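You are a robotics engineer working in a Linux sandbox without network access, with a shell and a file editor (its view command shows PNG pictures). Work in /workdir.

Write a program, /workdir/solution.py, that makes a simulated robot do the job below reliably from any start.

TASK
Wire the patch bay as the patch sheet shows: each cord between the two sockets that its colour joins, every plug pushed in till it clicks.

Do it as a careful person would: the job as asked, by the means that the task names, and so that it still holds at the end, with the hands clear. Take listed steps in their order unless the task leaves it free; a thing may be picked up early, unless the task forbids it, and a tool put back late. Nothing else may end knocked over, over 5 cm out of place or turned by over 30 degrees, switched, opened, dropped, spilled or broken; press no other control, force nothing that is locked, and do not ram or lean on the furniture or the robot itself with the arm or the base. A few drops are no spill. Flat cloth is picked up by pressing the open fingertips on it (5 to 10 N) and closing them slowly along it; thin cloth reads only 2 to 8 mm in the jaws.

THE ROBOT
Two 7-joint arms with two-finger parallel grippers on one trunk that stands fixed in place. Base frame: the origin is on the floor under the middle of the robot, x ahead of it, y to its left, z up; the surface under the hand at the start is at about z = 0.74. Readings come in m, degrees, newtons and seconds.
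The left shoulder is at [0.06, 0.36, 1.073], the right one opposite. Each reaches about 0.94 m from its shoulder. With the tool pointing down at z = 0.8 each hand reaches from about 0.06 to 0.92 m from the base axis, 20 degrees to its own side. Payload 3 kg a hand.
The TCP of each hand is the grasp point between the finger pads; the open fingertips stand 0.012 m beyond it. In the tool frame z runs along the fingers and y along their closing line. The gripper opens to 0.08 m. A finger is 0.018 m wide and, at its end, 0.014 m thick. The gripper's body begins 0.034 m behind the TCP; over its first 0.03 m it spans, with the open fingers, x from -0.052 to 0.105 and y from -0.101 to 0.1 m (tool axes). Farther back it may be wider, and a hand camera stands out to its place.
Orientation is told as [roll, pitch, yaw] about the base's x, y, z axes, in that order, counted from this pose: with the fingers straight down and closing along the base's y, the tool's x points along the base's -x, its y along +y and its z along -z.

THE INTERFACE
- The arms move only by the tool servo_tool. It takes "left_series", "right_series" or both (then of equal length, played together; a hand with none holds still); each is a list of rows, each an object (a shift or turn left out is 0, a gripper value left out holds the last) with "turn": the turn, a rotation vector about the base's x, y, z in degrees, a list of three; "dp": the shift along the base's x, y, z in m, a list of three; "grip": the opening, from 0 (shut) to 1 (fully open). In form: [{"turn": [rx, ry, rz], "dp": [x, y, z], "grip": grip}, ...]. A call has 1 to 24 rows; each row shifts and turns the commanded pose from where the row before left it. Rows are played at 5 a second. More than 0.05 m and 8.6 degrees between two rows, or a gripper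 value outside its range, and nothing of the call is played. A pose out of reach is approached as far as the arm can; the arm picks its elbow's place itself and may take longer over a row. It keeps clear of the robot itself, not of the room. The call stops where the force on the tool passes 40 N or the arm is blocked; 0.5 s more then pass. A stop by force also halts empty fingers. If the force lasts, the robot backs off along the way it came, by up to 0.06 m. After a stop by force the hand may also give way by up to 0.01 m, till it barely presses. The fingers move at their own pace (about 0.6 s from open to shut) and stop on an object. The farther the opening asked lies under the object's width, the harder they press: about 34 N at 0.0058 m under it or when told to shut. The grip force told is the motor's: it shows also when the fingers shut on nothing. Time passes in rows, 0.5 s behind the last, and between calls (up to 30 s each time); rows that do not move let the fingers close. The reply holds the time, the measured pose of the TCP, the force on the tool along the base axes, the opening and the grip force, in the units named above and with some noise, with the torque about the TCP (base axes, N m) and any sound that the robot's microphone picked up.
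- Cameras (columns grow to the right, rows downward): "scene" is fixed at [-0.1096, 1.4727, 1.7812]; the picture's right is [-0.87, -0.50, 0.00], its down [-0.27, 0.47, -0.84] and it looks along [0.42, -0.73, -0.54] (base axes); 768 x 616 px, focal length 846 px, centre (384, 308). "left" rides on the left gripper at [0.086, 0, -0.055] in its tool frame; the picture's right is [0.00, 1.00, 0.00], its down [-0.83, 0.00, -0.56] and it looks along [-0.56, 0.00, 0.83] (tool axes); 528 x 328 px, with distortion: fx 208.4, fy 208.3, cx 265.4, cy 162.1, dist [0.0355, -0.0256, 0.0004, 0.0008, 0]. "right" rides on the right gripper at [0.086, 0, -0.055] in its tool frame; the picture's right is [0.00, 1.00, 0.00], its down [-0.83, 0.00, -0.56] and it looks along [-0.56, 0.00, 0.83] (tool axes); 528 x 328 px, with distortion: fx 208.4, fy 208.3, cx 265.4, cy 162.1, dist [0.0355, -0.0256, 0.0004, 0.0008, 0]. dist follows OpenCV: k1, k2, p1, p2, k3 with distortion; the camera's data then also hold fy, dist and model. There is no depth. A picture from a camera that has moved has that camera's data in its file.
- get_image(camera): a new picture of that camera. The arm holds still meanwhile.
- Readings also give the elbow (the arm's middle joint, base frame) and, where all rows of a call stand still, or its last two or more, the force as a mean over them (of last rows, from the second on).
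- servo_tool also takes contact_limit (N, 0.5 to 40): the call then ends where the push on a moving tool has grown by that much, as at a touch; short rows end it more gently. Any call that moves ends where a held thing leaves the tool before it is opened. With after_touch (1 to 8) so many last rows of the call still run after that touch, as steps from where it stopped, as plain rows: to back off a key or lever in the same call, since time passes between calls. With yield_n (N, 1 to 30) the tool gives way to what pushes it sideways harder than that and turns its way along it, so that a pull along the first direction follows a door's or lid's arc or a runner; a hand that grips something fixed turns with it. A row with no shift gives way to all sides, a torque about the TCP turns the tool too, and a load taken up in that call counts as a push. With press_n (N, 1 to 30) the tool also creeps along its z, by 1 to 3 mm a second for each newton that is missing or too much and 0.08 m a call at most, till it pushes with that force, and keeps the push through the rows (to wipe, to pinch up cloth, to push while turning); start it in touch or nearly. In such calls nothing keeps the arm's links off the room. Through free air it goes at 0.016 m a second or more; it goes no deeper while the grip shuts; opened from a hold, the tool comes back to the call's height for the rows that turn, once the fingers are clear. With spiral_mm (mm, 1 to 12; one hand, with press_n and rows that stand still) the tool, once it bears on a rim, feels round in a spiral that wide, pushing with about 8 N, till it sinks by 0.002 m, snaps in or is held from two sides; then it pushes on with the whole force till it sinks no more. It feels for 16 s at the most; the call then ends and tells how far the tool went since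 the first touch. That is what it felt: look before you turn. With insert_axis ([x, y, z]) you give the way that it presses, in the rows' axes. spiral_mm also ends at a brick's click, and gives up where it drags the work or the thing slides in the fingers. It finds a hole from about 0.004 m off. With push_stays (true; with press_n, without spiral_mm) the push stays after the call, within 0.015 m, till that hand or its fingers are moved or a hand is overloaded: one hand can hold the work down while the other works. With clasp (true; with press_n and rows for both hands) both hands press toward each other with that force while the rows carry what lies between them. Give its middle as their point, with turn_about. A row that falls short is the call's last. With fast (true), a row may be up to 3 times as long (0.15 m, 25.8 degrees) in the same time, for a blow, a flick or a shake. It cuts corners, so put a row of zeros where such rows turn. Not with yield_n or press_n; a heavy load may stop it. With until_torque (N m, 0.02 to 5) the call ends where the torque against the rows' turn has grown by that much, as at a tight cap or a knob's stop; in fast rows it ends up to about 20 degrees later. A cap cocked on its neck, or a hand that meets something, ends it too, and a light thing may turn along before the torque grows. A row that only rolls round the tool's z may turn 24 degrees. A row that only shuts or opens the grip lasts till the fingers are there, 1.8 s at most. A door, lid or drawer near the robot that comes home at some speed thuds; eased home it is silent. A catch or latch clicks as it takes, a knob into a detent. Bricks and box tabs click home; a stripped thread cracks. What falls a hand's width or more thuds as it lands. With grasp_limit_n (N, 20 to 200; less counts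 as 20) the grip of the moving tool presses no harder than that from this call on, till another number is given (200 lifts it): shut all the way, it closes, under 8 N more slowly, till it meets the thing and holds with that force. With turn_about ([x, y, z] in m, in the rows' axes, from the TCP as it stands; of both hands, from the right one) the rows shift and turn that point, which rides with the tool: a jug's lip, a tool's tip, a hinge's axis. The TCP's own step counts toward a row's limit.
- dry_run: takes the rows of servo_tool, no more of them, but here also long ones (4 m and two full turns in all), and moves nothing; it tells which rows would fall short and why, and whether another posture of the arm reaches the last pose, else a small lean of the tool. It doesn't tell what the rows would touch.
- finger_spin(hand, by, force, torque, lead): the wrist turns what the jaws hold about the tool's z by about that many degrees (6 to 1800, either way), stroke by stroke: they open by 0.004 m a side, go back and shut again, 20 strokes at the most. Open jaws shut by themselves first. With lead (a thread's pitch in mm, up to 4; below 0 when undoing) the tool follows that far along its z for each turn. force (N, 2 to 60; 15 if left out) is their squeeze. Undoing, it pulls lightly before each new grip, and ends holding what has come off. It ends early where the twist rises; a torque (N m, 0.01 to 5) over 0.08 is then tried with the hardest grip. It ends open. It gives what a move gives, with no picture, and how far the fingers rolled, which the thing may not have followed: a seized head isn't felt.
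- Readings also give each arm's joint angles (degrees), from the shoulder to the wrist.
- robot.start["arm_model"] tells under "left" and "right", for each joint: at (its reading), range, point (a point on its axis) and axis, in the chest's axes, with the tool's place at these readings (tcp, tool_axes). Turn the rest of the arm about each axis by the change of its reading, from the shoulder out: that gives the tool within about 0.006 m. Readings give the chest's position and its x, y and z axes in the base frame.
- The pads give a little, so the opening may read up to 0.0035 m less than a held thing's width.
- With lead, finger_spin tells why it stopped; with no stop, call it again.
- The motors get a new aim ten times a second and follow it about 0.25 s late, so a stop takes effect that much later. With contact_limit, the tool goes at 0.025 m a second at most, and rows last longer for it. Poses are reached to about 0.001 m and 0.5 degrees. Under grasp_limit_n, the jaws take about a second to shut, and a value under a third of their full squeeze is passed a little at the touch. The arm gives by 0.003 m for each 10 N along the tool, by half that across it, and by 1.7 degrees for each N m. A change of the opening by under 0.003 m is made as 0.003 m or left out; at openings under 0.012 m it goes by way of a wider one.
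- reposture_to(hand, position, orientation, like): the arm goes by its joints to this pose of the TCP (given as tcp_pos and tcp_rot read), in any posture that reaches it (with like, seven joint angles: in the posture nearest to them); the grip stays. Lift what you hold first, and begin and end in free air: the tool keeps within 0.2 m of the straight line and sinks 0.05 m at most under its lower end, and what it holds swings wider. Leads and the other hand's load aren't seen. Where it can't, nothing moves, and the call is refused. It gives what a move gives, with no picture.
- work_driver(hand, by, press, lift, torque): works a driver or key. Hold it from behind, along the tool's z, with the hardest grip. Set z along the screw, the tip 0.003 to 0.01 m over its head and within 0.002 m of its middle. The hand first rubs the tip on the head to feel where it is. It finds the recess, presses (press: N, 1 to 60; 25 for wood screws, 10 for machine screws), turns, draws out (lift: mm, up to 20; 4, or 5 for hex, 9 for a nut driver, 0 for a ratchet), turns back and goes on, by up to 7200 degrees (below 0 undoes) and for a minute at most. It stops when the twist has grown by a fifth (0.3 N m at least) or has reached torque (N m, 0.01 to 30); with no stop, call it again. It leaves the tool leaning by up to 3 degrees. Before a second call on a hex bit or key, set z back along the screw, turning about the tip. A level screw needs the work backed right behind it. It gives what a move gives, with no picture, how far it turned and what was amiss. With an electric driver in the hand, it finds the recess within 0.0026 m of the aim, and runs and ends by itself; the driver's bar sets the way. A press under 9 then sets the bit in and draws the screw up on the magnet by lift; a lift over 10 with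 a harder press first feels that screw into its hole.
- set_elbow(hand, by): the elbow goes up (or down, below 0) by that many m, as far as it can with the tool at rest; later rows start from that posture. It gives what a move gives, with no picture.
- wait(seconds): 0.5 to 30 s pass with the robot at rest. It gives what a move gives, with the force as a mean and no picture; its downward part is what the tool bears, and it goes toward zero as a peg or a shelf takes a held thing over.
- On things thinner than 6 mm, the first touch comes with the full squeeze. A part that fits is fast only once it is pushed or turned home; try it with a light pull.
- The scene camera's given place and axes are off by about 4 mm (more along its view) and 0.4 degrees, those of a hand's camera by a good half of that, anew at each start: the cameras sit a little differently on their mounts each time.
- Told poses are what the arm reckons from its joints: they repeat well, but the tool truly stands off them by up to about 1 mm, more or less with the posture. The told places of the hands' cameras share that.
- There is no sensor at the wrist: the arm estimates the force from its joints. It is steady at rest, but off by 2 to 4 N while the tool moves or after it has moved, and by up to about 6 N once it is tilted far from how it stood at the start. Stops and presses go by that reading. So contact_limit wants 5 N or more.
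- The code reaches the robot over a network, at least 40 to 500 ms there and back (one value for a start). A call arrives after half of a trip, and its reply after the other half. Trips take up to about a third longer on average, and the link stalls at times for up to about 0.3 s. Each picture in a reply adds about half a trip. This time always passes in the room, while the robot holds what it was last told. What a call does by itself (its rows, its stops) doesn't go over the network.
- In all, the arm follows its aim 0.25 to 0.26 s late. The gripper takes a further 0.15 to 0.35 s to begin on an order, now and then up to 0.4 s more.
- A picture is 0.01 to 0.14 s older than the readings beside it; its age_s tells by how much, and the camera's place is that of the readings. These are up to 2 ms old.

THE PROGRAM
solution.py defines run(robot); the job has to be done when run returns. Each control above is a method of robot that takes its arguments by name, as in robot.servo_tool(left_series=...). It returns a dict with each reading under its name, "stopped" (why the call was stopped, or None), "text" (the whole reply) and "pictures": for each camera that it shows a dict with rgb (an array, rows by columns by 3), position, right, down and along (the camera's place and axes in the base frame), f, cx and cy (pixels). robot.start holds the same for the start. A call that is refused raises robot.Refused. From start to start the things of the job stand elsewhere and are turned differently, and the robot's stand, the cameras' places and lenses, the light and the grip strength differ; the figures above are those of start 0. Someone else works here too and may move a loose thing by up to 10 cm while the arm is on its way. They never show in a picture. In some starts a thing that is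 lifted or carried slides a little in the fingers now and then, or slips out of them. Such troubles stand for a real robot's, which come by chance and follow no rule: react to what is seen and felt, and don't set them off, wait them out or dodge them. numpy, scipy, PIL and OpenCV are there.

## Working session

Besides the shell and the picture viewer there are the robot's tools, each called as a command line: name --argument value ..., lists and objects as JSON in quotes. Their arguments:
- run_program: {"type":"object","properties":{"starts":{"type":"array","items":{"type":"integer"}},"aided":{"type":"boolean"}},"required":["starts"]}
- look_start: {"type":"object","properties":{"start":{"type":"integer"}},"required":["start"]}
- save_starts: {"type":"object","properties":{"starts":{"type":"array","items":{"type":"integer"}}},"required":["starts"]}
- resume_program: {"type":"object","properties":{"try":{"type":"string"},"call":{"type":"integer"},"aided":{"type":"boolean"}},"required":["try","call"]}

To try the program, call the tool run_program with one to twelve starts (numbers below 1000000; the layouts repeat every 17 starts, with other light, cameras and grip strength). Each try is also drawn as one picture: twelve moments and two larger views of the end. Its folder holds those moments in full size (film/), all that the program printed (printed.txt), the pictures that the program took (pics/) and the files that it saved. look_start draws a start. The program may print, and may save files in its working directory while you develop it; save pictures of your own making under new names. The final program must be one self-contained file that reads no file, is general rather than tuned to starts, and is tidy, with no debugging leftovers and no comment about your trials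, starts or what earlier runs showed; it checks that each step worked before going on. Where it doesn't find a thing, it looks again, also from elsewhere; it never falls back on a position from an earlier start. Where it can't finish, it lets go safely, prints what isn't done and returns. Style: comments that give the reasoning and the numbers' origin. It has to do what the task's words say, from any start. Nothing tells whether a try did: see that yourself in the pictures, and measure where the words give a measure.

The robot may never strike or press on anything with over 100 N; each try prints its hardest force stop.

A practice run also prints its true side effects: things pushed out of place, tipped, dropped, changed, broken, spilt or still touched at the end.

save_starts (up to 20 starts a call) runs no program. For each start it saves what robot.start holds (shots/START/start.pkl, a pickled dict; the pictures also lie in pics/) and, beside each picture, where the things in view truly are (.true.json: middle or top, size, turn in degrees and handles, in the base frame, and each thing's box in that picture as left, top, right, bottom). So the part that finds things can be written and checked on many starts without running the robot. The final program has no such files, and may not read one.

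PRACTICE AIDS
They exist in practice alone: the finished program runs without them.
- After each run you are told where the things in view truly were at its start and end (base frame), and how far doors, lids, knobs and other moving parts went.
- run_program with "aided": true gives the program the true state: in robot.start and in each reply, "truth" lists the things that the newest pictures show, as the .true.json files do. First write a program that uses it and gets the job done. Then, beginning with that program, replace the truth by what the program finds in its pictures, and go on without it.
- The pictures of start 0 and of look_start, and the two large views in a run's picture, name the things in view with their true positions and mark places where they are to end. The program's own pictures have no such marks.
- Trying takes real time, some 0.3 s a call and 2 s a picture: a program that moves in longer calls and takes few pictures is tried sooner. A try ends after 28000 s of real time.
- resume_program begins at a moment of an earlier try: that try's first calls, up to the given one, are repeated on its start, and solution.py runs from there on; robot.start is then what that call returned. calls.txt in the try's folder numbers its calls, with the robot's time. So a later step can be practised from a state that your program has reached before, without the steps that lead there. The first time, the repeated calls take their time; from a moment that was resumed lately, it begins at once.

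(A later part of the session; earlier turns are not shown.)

```bash
cd /workdir; wc -l src/*.py dev/*.py; cat src/10_base.py src/20_view.py
```

```text
    68 src/10_base.py
    86 src/20_view.py
   143 src/30_bay.py
    97 src/35_sheet.py
   297 src/40_plug.py
   164 src/50_arm.py
   179 src/60_plan.py
   164 src/70_rig.py
   494 src/80_job.py
    14 dev/a1.py
    15 dev/a2.py
    24 dev/a3.py
    17 dev/a4.py
    16 dev/a5.py
    23 dev/camu.py
    52 dev/data.py
    23 dev/e1.py
    37 dev/e2.py
    35 dev/e3.py
    19 dev/e4.py
    23 dev/e5.py
    18 dev/e6.py
    18 dev/exp_hand.py
   121 dev/fake.py
    17 dev/h1.py
    16 dev/h2.py
    17 dev/h3.py
    18 dev/h4.py
    16 dev/hb.py
    35 dev/k1.py
    12 dev/k2.py
    12 dev/k3.py
    46 dev/lib0.py
    16 dev/lv.py
    13 dev/mkcases.py
    14 dev/mont.py
    53 dev/o1.py
    23 dev/o10.py
    32 dev/o11.py
    15 dev/o2.py
    12 dev/o3.py
    18 dev/o4.py
    13 dev/o5.py
    19 dev/o6.py
    11 dev/o7.py
    21 dev/o8.py
    14 dev/o9.py
    13 dev/r1.py
     9 dev/r2.py
     8 dev/t1.py
    27 dev/t10.py
    12 dev/t11.py
    16 dev/t12.py
    13 dev/t13.py
     9 dev/t2.py
     8 dev/t3.py
    17 dev/t4.py
    29 dev/t5.py
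    17 dev/t6.py
    19 dev/t7.py
    26 dev/t8.py
    21 dev/t9.py
     8 dev/w1.py
    15 dev/w2.py
    12 dev/w3.py
    11 dev/w4.py
    21 dev/w5.py
    55 dev/wrap.py
    23 dev/x1.py
    11 dev/z1.py
    29 dev/z2.py
     8 dev/z3.py
  3047 total
import contextlib
import itertools

import cv2
import numpy as np
from scipy import ndimage, optimize
from scipy.spatial.transform import Rotation

# ---------------------------------------------------------------------------
# Geometry
# ---------------------------------------------------------------------------

UP = np.array([0.0, 0.0, 1.0])
FINGERS_DOWN = np.diag([-1.0, 1.0, -1.0])     # the tool's axes at roll = pitch = yaw = 0
SIDE = {"left": 1, "right": -1}               # sign of y on each hand's own side
OTHER = {"left": "right", "right": "left"}
MID_YAW = {"left": -78, "right": 78}          # the wrists turn about 165 degrees either way from here
CAMERA_AT = np.array([0.086, 0.0, -0.055])    # hand camera in the tool frame (data sheet)
CAMERA_ALONG = np.array([-0.56, 0.0, 0.83])
FULL_OPENING = 0.08
TABLE = 0.74


def unit(v):
    v = np.asarray(v, float)
    return v / np.maximum(np.linalg.norm(v, axis=-1, keepdims=True), 1e-12)


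def turn(axis, degrees):
    return Rotation.from_rotvec(unit(axis) * np.radians(degrees)).as_matrix()


def tool_axes(angles):
    """Tool orientation for (yaw, pitch, roll); a positive pitch lifts the camera and leans the hand away from it."""
    return Rotation.from_euler("ZYX", angles, degrees=True).as_matrix() @ FINGERS_DOWN


def wrist_range(hand, yaws):
    """Yaws counted the way that the wrist turns."""
    return (np.asarray(yaws, float) - MID_YAW[hand] + 180) % 360 - 180 + MID_YAW[hand]


def as_pose(hand, position, axes):
    """[x, y, z, yaw, pitch, roll]"""
    angles = Rotation.from_matrix(axes @ FINGERS_DOWN).as_euler("ZYX", degrees=True)
    angles[..., 0] = wrist_range(hand, angles[..., 0])
    return np.concatenate([position, angles], -1)


def shifted(pose, by):
    return pose + np.concatenate([by, np.zeros_like(by)], -1)


def heading(v):
    return np.degrees(np.arctan2(v[1], v[0]))


def angle_between(a, b):
    return np.degrees(np.arccos(np.clip(np.dot(unit(a), unit(b)), -1, 1)))


def grid(*axes):
    return np.stack(np.meshgrid(*axes, indexing="ij"), -1)


def tool_pose(reply, hand):
    axes = Rotation.from_euler("xyz", reply[hand + "_tcp_rot"], degrees=True).as_matrix()
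    return np.array(reply[hand + "_tcp_pos"], float), axes @ FINGERS_DOWN


# ---------------------------------------------------------------------------
# Pictures
# ---------------------------------------------------------------------------

class View:
    """One picture of a hand camera, with its lens, its place and the hand's pose."""

    def __init__(self, picture, hand, reading, mount):
        self.hand = hand
        self.rgb = np.asarray(picture["rgb"], np.float32)
        self.focal = np.array([picture["f"], picture.get("fy", picture["f"])])
        self.centre = np.array([picture["cx"], picture["cy"]])
        self.dist = np.array(picture.get("dist", np.zeros(5)), float)
        u, _, vt = np.linalg.svd(np.array([picture[k] for k in ("right", "down", "along")], float))
        self.told = np.array(picture["position"], float), u @ vt
        self.tcp, self.tool = tool_pose(reading, hand)
        self.opening = reading[hand + "_gripper_width"]
        self.remount(mount)
        self.free = self._unhidden()

    def remount(self, mount):
        """Correct the told camera pose by a shift (m) and a turn (rad) in the camera's axes."""
        place, axes = self.told
        self.place = place + mount[:3] @ axes
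        self.axes = Rotation.from_rotvec(mount[3:]).as_matrix() @ axes

    def project(self, points):
        """Pixels of base-frame points; points behind or far beside the lens land off the picture."""
        p = (np.asarray(points) - self.place) @ self.axes.T
        depth = np.maximum(p[..., 2], 1e-4)
        x, y = p[..., 0] / depth, p[..., 1] / depth
        r2 = np.minimum(x * x + y * y, 2.6)       # the polynomial folds back past the corners
        k1, k2, p1, p2, k3 = self.dist
        gain = 1 + r2 * (k1 + r2 * (k2 + r2 * k3))
        bent = np.stack([x * gain + 2 * p1 * x * y + p2 * (r2 + 2 * x * x),
                         y * gain + p1 * (r2 + 2 * y * y) + 2 * p2 * x * y], -1)
        return np.clip(bent * self.focal + self.centre, -3000, 3000)

    def rays(self, pixels):
        lens = np.array([[self.focal[0], 0, self.centre[0]], [0, self.focal[1], self.centre[1]], [0, 0, 1]])
        pixels = np.asarray(pixels, float)
        flat = cv2.undistortPoints(pixels.reshape(-1, 1, 2), lens, self.dist)[:, 0]
        return unit(np.c_[flat, np.ones(len(flat))] @ self.axes).reshape(*pixels.shape[:-1], 3)

    def at_height(self, pixels, z):
        rays = self.rays(pixels)
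        return self.place + rays * ((z - self.place[2]) / np.minimum(rays[..., 2:], -1e-3))

    def on_plane(self, frame, axis, level=0.0):
        """For every pixel: where it looks at the plane on which a frame's coordinate `axis` is `level`, in that frame."""
        rows, columns = self.free.shape
        rays = self.rays(grid(np.arange(columns), np.arange(rows)).swapaxes(0, 1)) @ frame.axes
        eye = frame.local(self.place)
        reach = (level - eye[axis]) / (rays[..., axis] + 1e-12)
        return eye + rays * np.where(reach > 0, reach, 1e3)[..., None]

    def look_up(self, image, points):
        """Values of a picture-sized array at base-frame points, 0 off the picture."""
        return sample(image, self.project(points))

    def _unhidden(self):
        """1 where the hand's own fingers and palm do not cover the picture."""
        mask = np.ones(self.rgb.shape[:2], np.uint8)
        for sign in (1, -1):
            for near, far in zip(FINGER_SECTIONS, FINGER_SECTIONS[1:]):
                corners = [(x, sign * (self.opening / 2 + y), z) for z, half, inner, outer in (near, far)
                           for x in (-half, half) for y in (inner, outer)]
                pixels = self.project(self.tcp + np.array(corners) @ self.tool.T)
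                cv2.fillConvexPoly(mask, cv2.convexHull(np.round(pixels).astype(np.int32)), 0)
        mask[-8:] = 0
        return cv2.erode(mask, np.ones((5, 5), np.uint8)).astype(np.float32)


def sample(image, pixels):
    flat = pixels.reshape(-1, 2).astype(np.float32)
    padded = np.pad(flat, ((0, -len(flat) % 512), (0, 0))).reshape(-1, 512, 2)    # remap wants a 2-D map
    values = cv2.remap(image, padded, None, cv2.INTER_LINEAR).reshape(-1, *image.shape[2:])
    return values[:len(flat)].reshape(*pixels.shape[:-1], *image.shape[2:])


# A finger's cross-sections from tip to root: z, half width, inner and outer y beyond half the opening.
FINGER_SECTIONS = [(0.012, 0.009, 0.0, 0.0145), (-0.007, 0.009, 0.0, 0.015),
                   (-0.009, 0.009, 0.007, 0.016), (-0.026, 0.0105, 0.012, 0.027),
                   (-0.045, 0.0105, 0.012, 0.027)]
```

```bash
cd /workdir; cat src/30_bay.py src/40_plug.py
```

```text
# ---------------------------------------------------------------------------
# The patch bay, and the cameras' mounts
# ---------------------------------------------------------------------------

BACK, FRONT = 0, 1            # rows; a socket is (row, column), column 0 at the robot's left
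COLUMNS = 8
PITCH, ROW_GAP = 0.043, 0.056                 # socket spacing, measured in pictures like all sizes here
BAY_HALF = np.array([0.066, 0.185])           # half depth and half length of the case
BAY_TOP = TABLE + 0.048
LABEL_BAND = (0.044, 0.060)                   # distance of the cream label strips from the middle line
SOCKETS = list(itertools.product((BACK, FRONT), range(COLUMNS)))


class Frame:
    """A level frame: x points away from the robot, y to its left."""

    def __init__(self, x, y, z, yaw):
        self.origin, self.yaw, self.axes = np.array([x, y, z]), yaw, turn(UP, yaw)

    def world(self, local):
        return self.origin + np.asarray(local, float) @ self.axes.T

    def local(self, points):
        return (np.asarray(points, float) - self.origin) @ self.axes


class Bay(Frame):
    """The origin is the middle of the top face."""

    def socket(self, socket):
        row, column = socket
        return self.world([(0.5 - row) * ROW_GAP, ((COLUMNS - 1) / 2 - column) * PITCH, 0])


def from_above(view, image, xs, ys, z):
    return view.look_up(image, grid(xs, ys, [z])[:, :, 0])


def find_bay(views):
    """Rough pose: a black case with two cream strips, matched in the pictures as seen from above."""
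    step = 0.002
    xs, ys = np.arange(0.35, 0.95, step), np.arange(-0.45, 0.45, step)
    total, weight = 0, 1e-6
    for view in views:
        grey = view.rgb.mean(2)
        seen = from_above(view, view.free, xs, ys, BAY_TOP)
        table = np.median(grey[view.free > 0])
        total += seen * np.clip(from_above(view, grey, xs, ys, BAY_TOP) / table - 0.75, -0.25, 0.25) * 4
        weight += seen
    light = (total / np.maximum(weight, 1)).astype(np.float32)
    best = (0, None)
    patch = grid(np.arange(-90, 91) * step, np.arange(-110, 111) * step, [0])[:, :, 0]
    for yaw in np.arange(-35, 35.1, 1.0):
        x, y = np.abs(patch @ turn(UP, yaw)).transpose(2, 0, 1)[:2]
        strips = (x > LABEL_BAND[0]) & (x < LABEL_BAND[1]) & (y < COLUMNS * PITCH / 2)
        case = (x < BAY_HALF[0]) & (y < BAY_HALF[1])
        rim = (x < BAY_HALF[0]) & (y < BAY_HALF[1] + 0.03) & ~case
        template = (strips * 2.0 - case + rim).astype(np.float32)
        score = cv2.filter2D(light, -1, template / np.abs(template).sum(), borderType=cv2.BORDER_CONSTANT)
        i, j = np.unravel_index(score.argmax(), score.shape)
        best = max(best, (score[i, j], Bay(xs[i], ys[j], BAY_TOP, yaw)), key=lambda b: b[0])
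    return best[1] if best[0] > 0.4 else None


def find_socket(view, near, reach):
    """Pixel of the empty socket (a bright ring round a dark hole) within `reach` of a point, or None."""
    step, half = 0.0004, 28
    if (view.place - near)[2] < 0.45 * np.linalg.norm(view.place - near):
        return None                                               # too flat a view to centre a ring in
    span = np.arange(-half - round(reach / step), half + round(reach / step) + 1) * step
    xs, ys = near[0] + span, near[1] + span
    if from_above(view, view.free, xs[::6], ys[::6], near[2]).mean() < 0.97:
        return None
    grey = from_above(view, view.rgb.mean(2), xs, ys, near[2])
    dark = np.percentile(grey, 35)
    # The metal shines on one side only; clipping keeps that from pulling the centre.
    ring = np.clip((grey - dark) / (0.9 * dark + 5), -0.3, 1).astype(np.float32)
    radius = np.linalg.norm(grid(*[np.arange(-half, half + 1) * step] * 2), axis=2)
    template = cv2.GaussianBlur(((radius < 0.0076) - 1.3 * (radius < 0.0033)).astype(np.float32), (0, 0), 2)
    score = cv2.matchTemplate(ring, template, cv2.TM_CCOEFF_NORMED)
    i, j = np.unravel_index(score.argmax(), score.shape)
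    if score[i, j] < 0.7 or min(i, j) == 0 or max(i, j) == len(score) - 1:
        return None
    di, dj = [(a - c) / (2 * (a - 2 * b + c)) for a, b, c in (score[i - 1:i + 2, j], score[i, j - 1:j + 2])]
    return view.project([xs[half + i] + di * step, ys[half + j] + dj * step, near[2]])


PAD_MIDDLE = np.array([-0.0021, 0.046, 0.003])   # what the centroid of an open pad's outline stands for


def find_pads(view):
    """[(base-frame point, pixel)] of the open hand's black pads, where they stand against a light ground."""
    grey = cv2.GaussianBlur(view.rgb.mean(2), (0, 0), 0.7)
    found = []
    for sign in (1, -1):
        point = view.tcp + view.tool @ (PAD_MIDDLE * [1, sign, 1])
        u, v = np.round(view.project(point)).astype(int)
        patch = grey[v - 42:v + 43, u - 36:u + 37]
        pad = np.percentile(patch[32:53, 29:44], 75)
        labels, _ = ndimage.label(ndimage.binary_opening(patch < 1.5 * pad, iterations=2))
        blob = labels == labels[42, 36]
        if 1450 < blob.sum() < 2150 and not (blob[[0, -1]].any() or blob[:, [0, -1]].any()):
            found.append((point, np.array(ndimage.center_of_mass(blob))[::-1] + [u - 36, v - 42]))
    return found


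def fit_bay(bay, views):
    """Fit the bay and both cameras' mounts to the sockets and pads seen. Returns (bay, mounts) or None."""
    pads = [find_pads(view) for view in views]
    start = np.r_[bay.origin, bay.yaw, np.zeros(12)]
    # The cameras sit about 2 mm (more along the view) and 0.25 degrees off their told poses.
    prior = np.r_[1, 1, 0.001, 100, np.tile([0.002, 0.002, 0.004, 0.004, 0.004, 0.004], 2)]

    def unpack(x):
        mounts = {"left": x[4:10], "right": x[10:]}
        for view in views:
            view.remount(mounts[view.hand])
        return Bay(*x[:4]), mounts

    def misfit(x):
        trial, _ = unpack(x)
        errors = [(x - start) / prior]
        for view, sockets, marks in zip(views, seen, pads):
            pairs = [(trial.socket(s), pixel) for s, pixel in sockets] + marks
            if pairs:
                points, pixels = map(np.array, zip(*pairs))
                errors.append((view.project(points) - pixels).ravel() / 0.8)
        return np.concatenate(errors)

    x = start
    for reach in (0.009, 0.004):
        bay, _ = unpack(x)
        seen = [[(s, pixel) for s in SOCKETS if (pixel := find_socket(view, bay.socket(s), reach)) is not None]
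                for view in views]
        x = optimize.least_squares(misfit, x, x_scale=np.minimum(prior, 1), loss="soft_l1").x
    # Both end columns have to be seen, or the fit could sit a whole column off.
    columns = {s[1] for sockets in seen for s, _ in sockets}
    if len(columns) < COLUMNS or sum(map(len, seen)) < 24:
        return None
    fit_bay.debug = seen, pads, misfit(x)[16:]
    return unpack(x)


# ---------------------------------------------------------------------------
# Plugs
# ---------------------------------------------------------------------------

# Places along a plug, from the middle of its barrel towards the tip.
TIP, RING, SHOULDER, HEEL, TAIL = 0.045, 0.0356, 0.016, -0.016, -0.028       # RING is the pin's black insulator
PIN_LENGTH, SEATED_HEIGHT = TIP - SHOULDER, SHOULDER - TAIL
BARREL, PIN = 0.007, 0.0032                   # radii
FIT_SHORT = 0.002                             # blur rounds the shoulder off, so a fitted outline lies this far back
LYING = TABLE + BARREL                        # height of a plug's axis when it lies flat
TABLE_EXTENT = ((0.28, 1.0), (-0.85, 0.85))   # where plugs are looked for


class Plug:
    def __init__(self, colour, middle, pin, score=1.0):
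        self.colour, self.middle, self.pin, self.score = colour, np.asarray(middle, float), unit(pin), score

    def at(self, along):
        return self.middle + np.multiply.outer(along, self.pin)


def local_median(grey, size):
    return cv2.medianBlur(np.clip(grey * 128, 0, 255).astype(np.uint8), size) / np.float32(128)


def table_brightness(view, grey, bare):
    """The table's grey round each pixel: a median over 0.07 m, which plugs and cords don't sway but shadows do."""
    size = 2 * int(np.clip(0.035 * view.focal[0] / (view.place[2] - TABLE), 15, 60)) + 1
    chequer = np.indices(grey.shape).sum(0) % 2 * 2           # as many lows as highs leave a median as it is
    median = local_median(np.where(bare, grey, chequer), size)
    enough = cv2.blur(bare.astype(np.float32), (size, size)) > 0.15
    return np.where(enough, np.clip(median, 0.45, 2), 1).astype(np.float32)


def add_evidence(view, bay, sheet):
    """Give the view a map for each colour: +1 on that colour, -1 off it, 0 where the picture can't tell."""
    rgb = balanced(view)
    shares = colour_shares(rgb)
    coloured = np.minimum(sum(shares[colour] for colour in HUES), 1)
    _, y, z = np.moveaxis(view.on_plane(sheet, 0), 2, 0)
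    known = (view.free > 0) & ~((np.abs(y) < SHEET_HALF_WIDTH + 0.005) & (z > SHEET_SPAN[0]) & (z < SHEET_SPAN[1]))
    top = np.abs(view.on_plane(bay, 2)[..., :2])
    case = (top < BAY_HALF + 0.002).all(2)
    # The label strips and the sockets' rings are as light as a white plug.
    printed = case & ((np.abs(top[..., 0] - np.mean(LABEL_BAND)) < np.ptp(LABEL_BAND) / 2 + 0.002)
                      | (np.hypot(top[..., 0] - ROW_GAP / 2, top[..., 1] % PITCH - PITCH / 2) < 0.009))
    view.grey = rgb.mean(2)
    table = table_brightness(view, view.grey, known & ~case & (coloured < 0.2) & (view.grey > 0.45))
    table[case] = 0.55                        # over the dark case, white in shade stands out as well
    # White is 1.6 times as light as the table on top, and about 1.2 times towards its flanks.
    shares["white"] = np.clip((view.grey / table - 1.05) / 0.3, 0, 1) * shares["grey"]
    view.evidence = {}
    for colour in COLOURS:
        share = shares[colour]
        covered = np.clip(coloured - (share if colour in HUES else 0), 0, 1)      # another cord may lie on top
        signed = (2 * share - 1 + covered) * (known if colour in HUES else known & ~printed)
        view.evidence[colour] = cv2.GaussianBlur(np.clip(signed, -1, 1).astype(np.float32), (0, 0), 0.6)
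    view.coloured, view.known = coloured, known.astype(np.float32)


WHITE_LIFT = 0.0035
# The outline of barrel and cone as (place along the plug, radius).
FLANK = np.array([(s, BARREL) for s in np.linspace(0.014, -0.014, 7)]
                 + [(-0.0185, 0.0052), (-0.022, 0.0043), (-0.0255, 0.0035)])


def outline_score(views, colour, middles, pins):
    """How well plugs at these poses match the pictures: about 0.8 for a plug, 0.35 for bare cord."""
    total = weight = 0
    along, radius = FLANK.T
    shown = middles
    if colour == "white":         # only its lit upper side stands out from the table
        shown, radius = middles + WHITE_LIFT * (UP - pins[:, 2:] * pins), radius * 0.92
    for view in views:
        sight = shown - view.place
        distance = np.linalg.norm(sight, axis=1, keepdims=True)
        sight = sight / distance
        end_on = (sight * pins).sum(1, keepdims=True)
        across = unit(np.cross(pins, sight))
        ahead = unit(pins - end_on * sight)                       # the pin's direction in the picture
        rim = np.cross(across, pins) * -np.sign(end_on)           # the side of the shoulder that shows foremost
        margin = np.maximum(1.3 * distance / view.focal[0], 0.001)
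        axis = shown[:, None] + along[:, None] * pins[:, None]
        inside, outside = [axis[:, ::2]], []
        for side in (1, -1):
            inside.append(axis + side * (radius - margin)[..., None] * across[:, None])
            outside.append(axis + side * (radius + margin)[..., None] * across[:, None])
            for spread in (0.7, 0.8, 0.9):
                edge = shown + SHOULDER * pins + radius[0] * (side * spread * across + np.sqrt(1 - spread ** 2) * rim)
                inside.append((edge - margin * ahead - side * 0.5 * margin * across)[:, None])
                outside.append((edge + margin * ahead)[:, None])
        inside, outside = np.concatenate(inside, 1), np.concatenate(outside, 1)
        values = view.look_up(view.evidence[colour], np.concatenate([inside, outside], 1))
        count = inside.shape[1]
        nearness = 1 / distance.mean()                            # a nearer picture tells more
        total = total + nearness * (values[:, :count].mean(1) - values[:, count:].mean(1)) / 2
        weight += nearness
    slope = np.abs(pins[:, 2])
    lowest = np.minimum(middles[:, 2] - SHOULDER * slope - BARREL * np.sqrt(1 - np.minimum(slope, 1) ** 2),
                        middles[:, 2] + TIP * pins[:, 2])
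    return total / weight - 30 * np.maximum(TABLE - 0.001 - lowest, 0)


def pin_score(views, plug):
    """0 to 1: a bare metal pin stands out ahead of the barrel, and ends at the tip."""
    scores = []
    for view in views:
        across = unit(np.cross(plug.pin, plug.middle - view.place))
        axis = plug.at(np.r_[np.linspace(0.021, 0.033, 5), 0.041, np.linspace(0.051, 0.057, 3)])
        strip = axis[:, None] + np.array([-6, -2, -1, 0, 1, 2, 6])[:, None] * 0.001 * across
        if view.look_up(view.known, axis).mean() < 0.7:
            continue
        grey = view.look_up(view.grey, strip)
        contrast = np.minimum(*[np.abs(grey[:, 1:-1] - grey[:, [k]]).max(1) for k in (0, -1)])
        metal = np.clip(contrast / 0.25 - 0.3, 0, 1) * (1 - view.look_up(view.coloured, axis))
        scores.append(metal[:6].mean() * (1 - 0.7 * metal[6:].min()))
    return np.mean(scores) if scores else 0.5


def climb(score, start, spread, samples=160):
    """The best parameters near `start`: sample round the estimate, move to the best eighth, and narrow in."""
    random = np.random.default_rng(0)
    mean, spread = np.array(start, float), np.diag(spread)
    for _ in range(8):
        trials = mean + random.standard_normal((samples, len(mean))) @ spread
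        best = trials[np.argsort(-score(trials))[:20]]
        steps, mean = best - (mean + best.mean(0)) / 2, best.mean(0)
        spread = np.linalg.cholesky(steps.T @ steps / len(best) * 1.2 + 1e-14 * np.eye(len(mean))).T
    return mean


def refine(views, plug, shift, tilt, level=False):
    """The best pose nearby; with `level` the plug keeps its height and slope."""
    def score(poses):
        return outline_score(views, plug.colour, poses[:, :3], unit(poses[:, 3:]))

    pose = climb(score, np.r_[plug.middle, plug.pin], np.outer([shift, tilt], [1, 1, not level]).ravel())
    return Plug(plug.colour, pose[:3], pose[3:], score(pose[None])[0])


def settle(views, plug):
    """The refined pose; flat on the table if that fits about as well, since two pictures tell a slope only to 5 degrees."""
    plug = refine(views, plug, 0.003, 0.2)
    if plug.middle[2] < LYING + 0.007 and abs(plug.pin[2]) < 0.35:
        flat = refine(views, Plug(plug.colour, [*plug.middle[:2], LYING], plug.pin * [1, 1, 0]), 0.002, 0.05, level=True)
        if flat.score > plug.score - 0.035:
            return flat
    return plug


def barrel_seeds(views, colour):
    """Points where the colour is too thick for a cord in one picture and also shows in the others."""
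    soft = [cv2.GaussianBlur(view.evidence[colour], (0, 0), 1.5) for view in views]
    heights = np.arange(LYING, TABLE + 0.2, 0.002)
    seeds = []
    for view, image in zip(views, soft):
        thickness = cv2.distanceTransform((view.evidence[colour] > 0).astype(np.uint8), cv2.DIST_L2, 5)
        thickness = cv2.GaussianBlur(thickness, (0, 0), 1.5)
        peaks = np.argwhere((thickness == ndimage.maximum_filter(thickness, 9)) & (thickness > 1.5))
        for v, u in peaks[np.argsort(-thickness[tuple(peaks.T)])][:40]:
            points = np.array([view.at_height([u, v], z) for z in heights])
            radius = thickness[v, u] * ((points - view.place) @ view.axes[2]) / view.focal[0]
            fits = (radius > 0.003) & (radius < 0.011) & (points[:, 2] < view.place[2] - 0.05)
            for axis, (low, high) in enumerate(TABLE_EXTENT):
                fits &= (points[:, axis] > low) & (points[:, axis] < high)
            support = sum(other.look_up(values, points) for other, values in zip(views, soft) if other is not view)
            support = np.where(fits, support - 2 * (heights - LYING), -9)
            if support.max() > 0.3:
                seeds.append((support.max() + 200 * radius[support.argmax()], points[support.argmax()]))
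    kept = []
    for _, point in sorted(seeds, key=lambda seed: -seed[0]):
        if all(np.linalg.norm(point - other) > 0.014 for other in kept):
            kept.append(point)
    return kept[:8]


def sphere(count):
    z = np.linspace(-1, 1, count)
    angle = np.arange(count) * np.pi * (3 - np.sqrt(5))
    return np.c_[np.sqrt(1 - z * z) * np.cos(angle), np.sqrt(1 - z * z) * np.sin(angle), z]


def showing(views, colour, point):
    """The views in which a plug at this point would be in sight."""
    around = point + 0.015 * sphere(12)
    return [view for view in views if np.abs(view.look_up(view.evidence[colour], around)).mean() > 0.35]


def find_plugs(views, colour):
    """The plugs of a colour that at least two of the views show, the best match first."""
    directions = sphere(400)
    plugs = []
    for seed in barrel_seeds(views, colour):
        seen = showing(views, colour, seed)
        if len(seen) < 2 or any(np.linalg.norm(p.at([0.008, -0.008, -0.02]) - seed, axis=1).min() < 0.009 for p in plugs):
            continue
        pins = np.tile(directions, (3, 1))
        middles = seed + np.repeat([-0.006, 0, 0.006], len(directions))[:, None] * pins
        best = outline_score(seen, colour, middles, pins).argmax()
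        first = settle(seen, Plug(colour, middles[best], pins[best]))
        # Barrel and cone are nearly alike end for end, so the other way round gets its own try.
        both = [first, settle(seen, Plug(colour, first.at(-0.004), -first.pin))]
        for plug in both:
            plug.score += 0.3 * (pin_score(seen, plug) - 1)
        plug = max(both, key=lambda p: p.score)
        if plug.score > 0.3:
            plugs.append(plug)
    plugs.sort(key=lambda p: -p.score)
    return [p for i, p in enumerate(plugs) if all(np.linalg.norm(p.middle - q.middle) > 0.012 for q in plugs[:i])]


def find_hanging_white(views, spot):
    """Hanging, a white barrel is as grey as the table. What shows is its dark pin and the lit rim of its heel."""
    maps = []
    for view in views:
        ratio = cv2.GaussianBlur(view.grey, (0, 0), 0.6) / np.maximum(local_median(view.grey, 25), 0.6)
        plain = view.known * (1 - view.coloured) * (ndimage.minimum_filter(local_median(view.grey, 15), 9) > 0.65)
        maps.append([np.float32(plain * np.clip(x, 0, 1)) for x in ((0.9 - ratio) / 0.35, (ratio - 1.03) / 0.25)])
        view.evidence["white"] = np.float32(plain * np.clip(np.abs(ratio - 1) / 0.1 - 0.5, -0.5, 0.4))    # its faint cord

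    def score(poses):
        middles, pins, total = poses[:, None, :3], unit(poses[:, None, 3:]), 0
        for view, (dark, light) in zip(views, maps):
            sight = unit(middles - view.place)
            across = unit(np.cross(pins, sight))
            near = np.cross(pins, across)
            hidden = BARREL * np.abs((sight * pins).sum(2) / (sight * near).sum(2))[..., None]    # by the barrel's rim
            root, tip = middles + (SHOULDER + hidden) * pins, middles + TIP * pins
            bar = root + np.linspace(0.1, 0.9, 6)[:, None] * (tip - root)
            around = [bar + 1.6 * PIN * across, bar - 1.6 * PIN * across, root - 0.002 * pins, tip + 0.003 * pins]
            arc = np.radians(np.linspace(-80, 80, 7))[:, None]
            rim = middles + HEEL * pins + 0.0062 * (np.cos(arc) * near + np.sin(arc) * across)
            total = total + view.look_up(dark, bar).mean(1) - sum(view.look_up(dark, p).mean(1) for p in around) / 3
            total = total + (view.look_up(light, rim) - view.look_up(light, rim + 0.004 * pins)).mean(1)
        return total / (1.5 * len(views))

    points = (spot + grid(*[np.arange(-0.07, 0.07, 0.002)] * 2, np.arange(-0.055, 0.02, 0.003))).reshape(-1, 3)
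    darkness = np.min([view.look_up(cv2.GaussianBlur(dark, (0, 0), 2), points) for view, (dark, _) in zip(views, maps)], 0)
    pins = np.tile(sphere(3000)[:400], (5, 1))                    # up to 43 degrees off plumb
    poses = np.c_[points[darkness.argmax()] - np.repeat(np.linspace(0.027, 0.043, 5), 400)[:, None] * pins, pins]
    pose = climb(score, poses[score(poses).argmax()], np.repeat([0.0015, 0.04], 3))
    return Plug("white", pose[:3], pose[3:], score(pose[None])[0])


def plug_shows(view, colour, mouth):
    """Whether the foot of a barrel of that colour stands right on a socket. White is judged higher up, where it has
    the dark case behind it instead of the socket's ring."""
    near = unit((view.place - mouth) * [1, 1, 0])
    heights = np.linspace(0.002, 0.007, 4) + 0.011 * (colour == "white")
    face = grid([0.9 * BARREL], [-0.003, 0, 0.003], heights) @ np.array([near, np.cross(UP, near), UP])
    return view.look_up(view.evidence[colour], mouth + face).mean() > 0.2


def off_axis(points, plug):
    """Distance of points from the plug's axis, between its tail and its tip."""
    along = np.clip((points - plug.middle) @ plug.pin, TAIL, TIP)
    return np.linalg.norm(points - plug.at(along), axis=1)


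def follow_cord(views, plug):
    """The first 0.2 m of a hanging plug's cord, step by step: where the pictures show it, else towards plumb."""
    soft = [cv2.GaussianBlur(view.evidence[plug.colour], (0, 0), 1.2) for view in views]
    bends = 0.1 * grid(*[np.arange(-4, 5)] * 3).reshape(-1, 3)
    points, onward = [plug.at(TAIL)], -plug.pin
    for _ in range(25):
        ways = unit(onward + bends)
        seen = sum(view.look_up(image, points[-1] + 0.008 * ways) for view, image in zip(views, soft))
        plumb = unit(np.r_[(plug.middle - points[-1])[:2], 0.08])
        best = ways[(seen - (bends ** 2).sum(1) + 2 * ways @ plumb).argmax()]
        points.append(points[-1] + 0.008 * best)
        onward = unit(onward + best)
    return np.array(points)


def trace_cords(first, second):
    """{colour: points in space, about 5 mm apart}: each pixel is put at the lowest height where both views agree."""
    heights = TABLE + np.arange(0, 0.27, 0.002)
    cords = {}
    for colour in COLOURS:
        pixels = np.argwhere(first.evidence[colour][::2, ::2] > 0.3)[:, ::-1] * 2
        if len(pixels) == 0:
            continue
        pixels = pixels[::1 + len(pixels) // 1500]
        rays = first.rays(pixels)
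        rays = rays[rays[:, 2] < -0.4]
        points = first.place + rays[:, None] * ((heights - first.place[2]) / rays[:, 2:])[..., None]
        agree = second.look_up(second.evidence[colour], points) > 0.2
        begun = np.cumsum(agree, 1) > 0
        run = agree & (np.cumsum(begun & ~agree, 1) == 0)
        found = (run.sum(1) > 0) & (run.sum(1) < 25)          # a long run: the cord lies along the baseline
        points = (points * run[..., None]).sum(1)[found] / run.sum(1)[found, None]
        for axis, (low, high) in enumerate(TABLE_EXTENT):
            points = points[(points[:, axis] > low) & (points[:, axis] < high)]
        cords[colour] = points[np.unique(np.round(points / 0.005), axis=0, return_index=True)[1]]
    return cords
```

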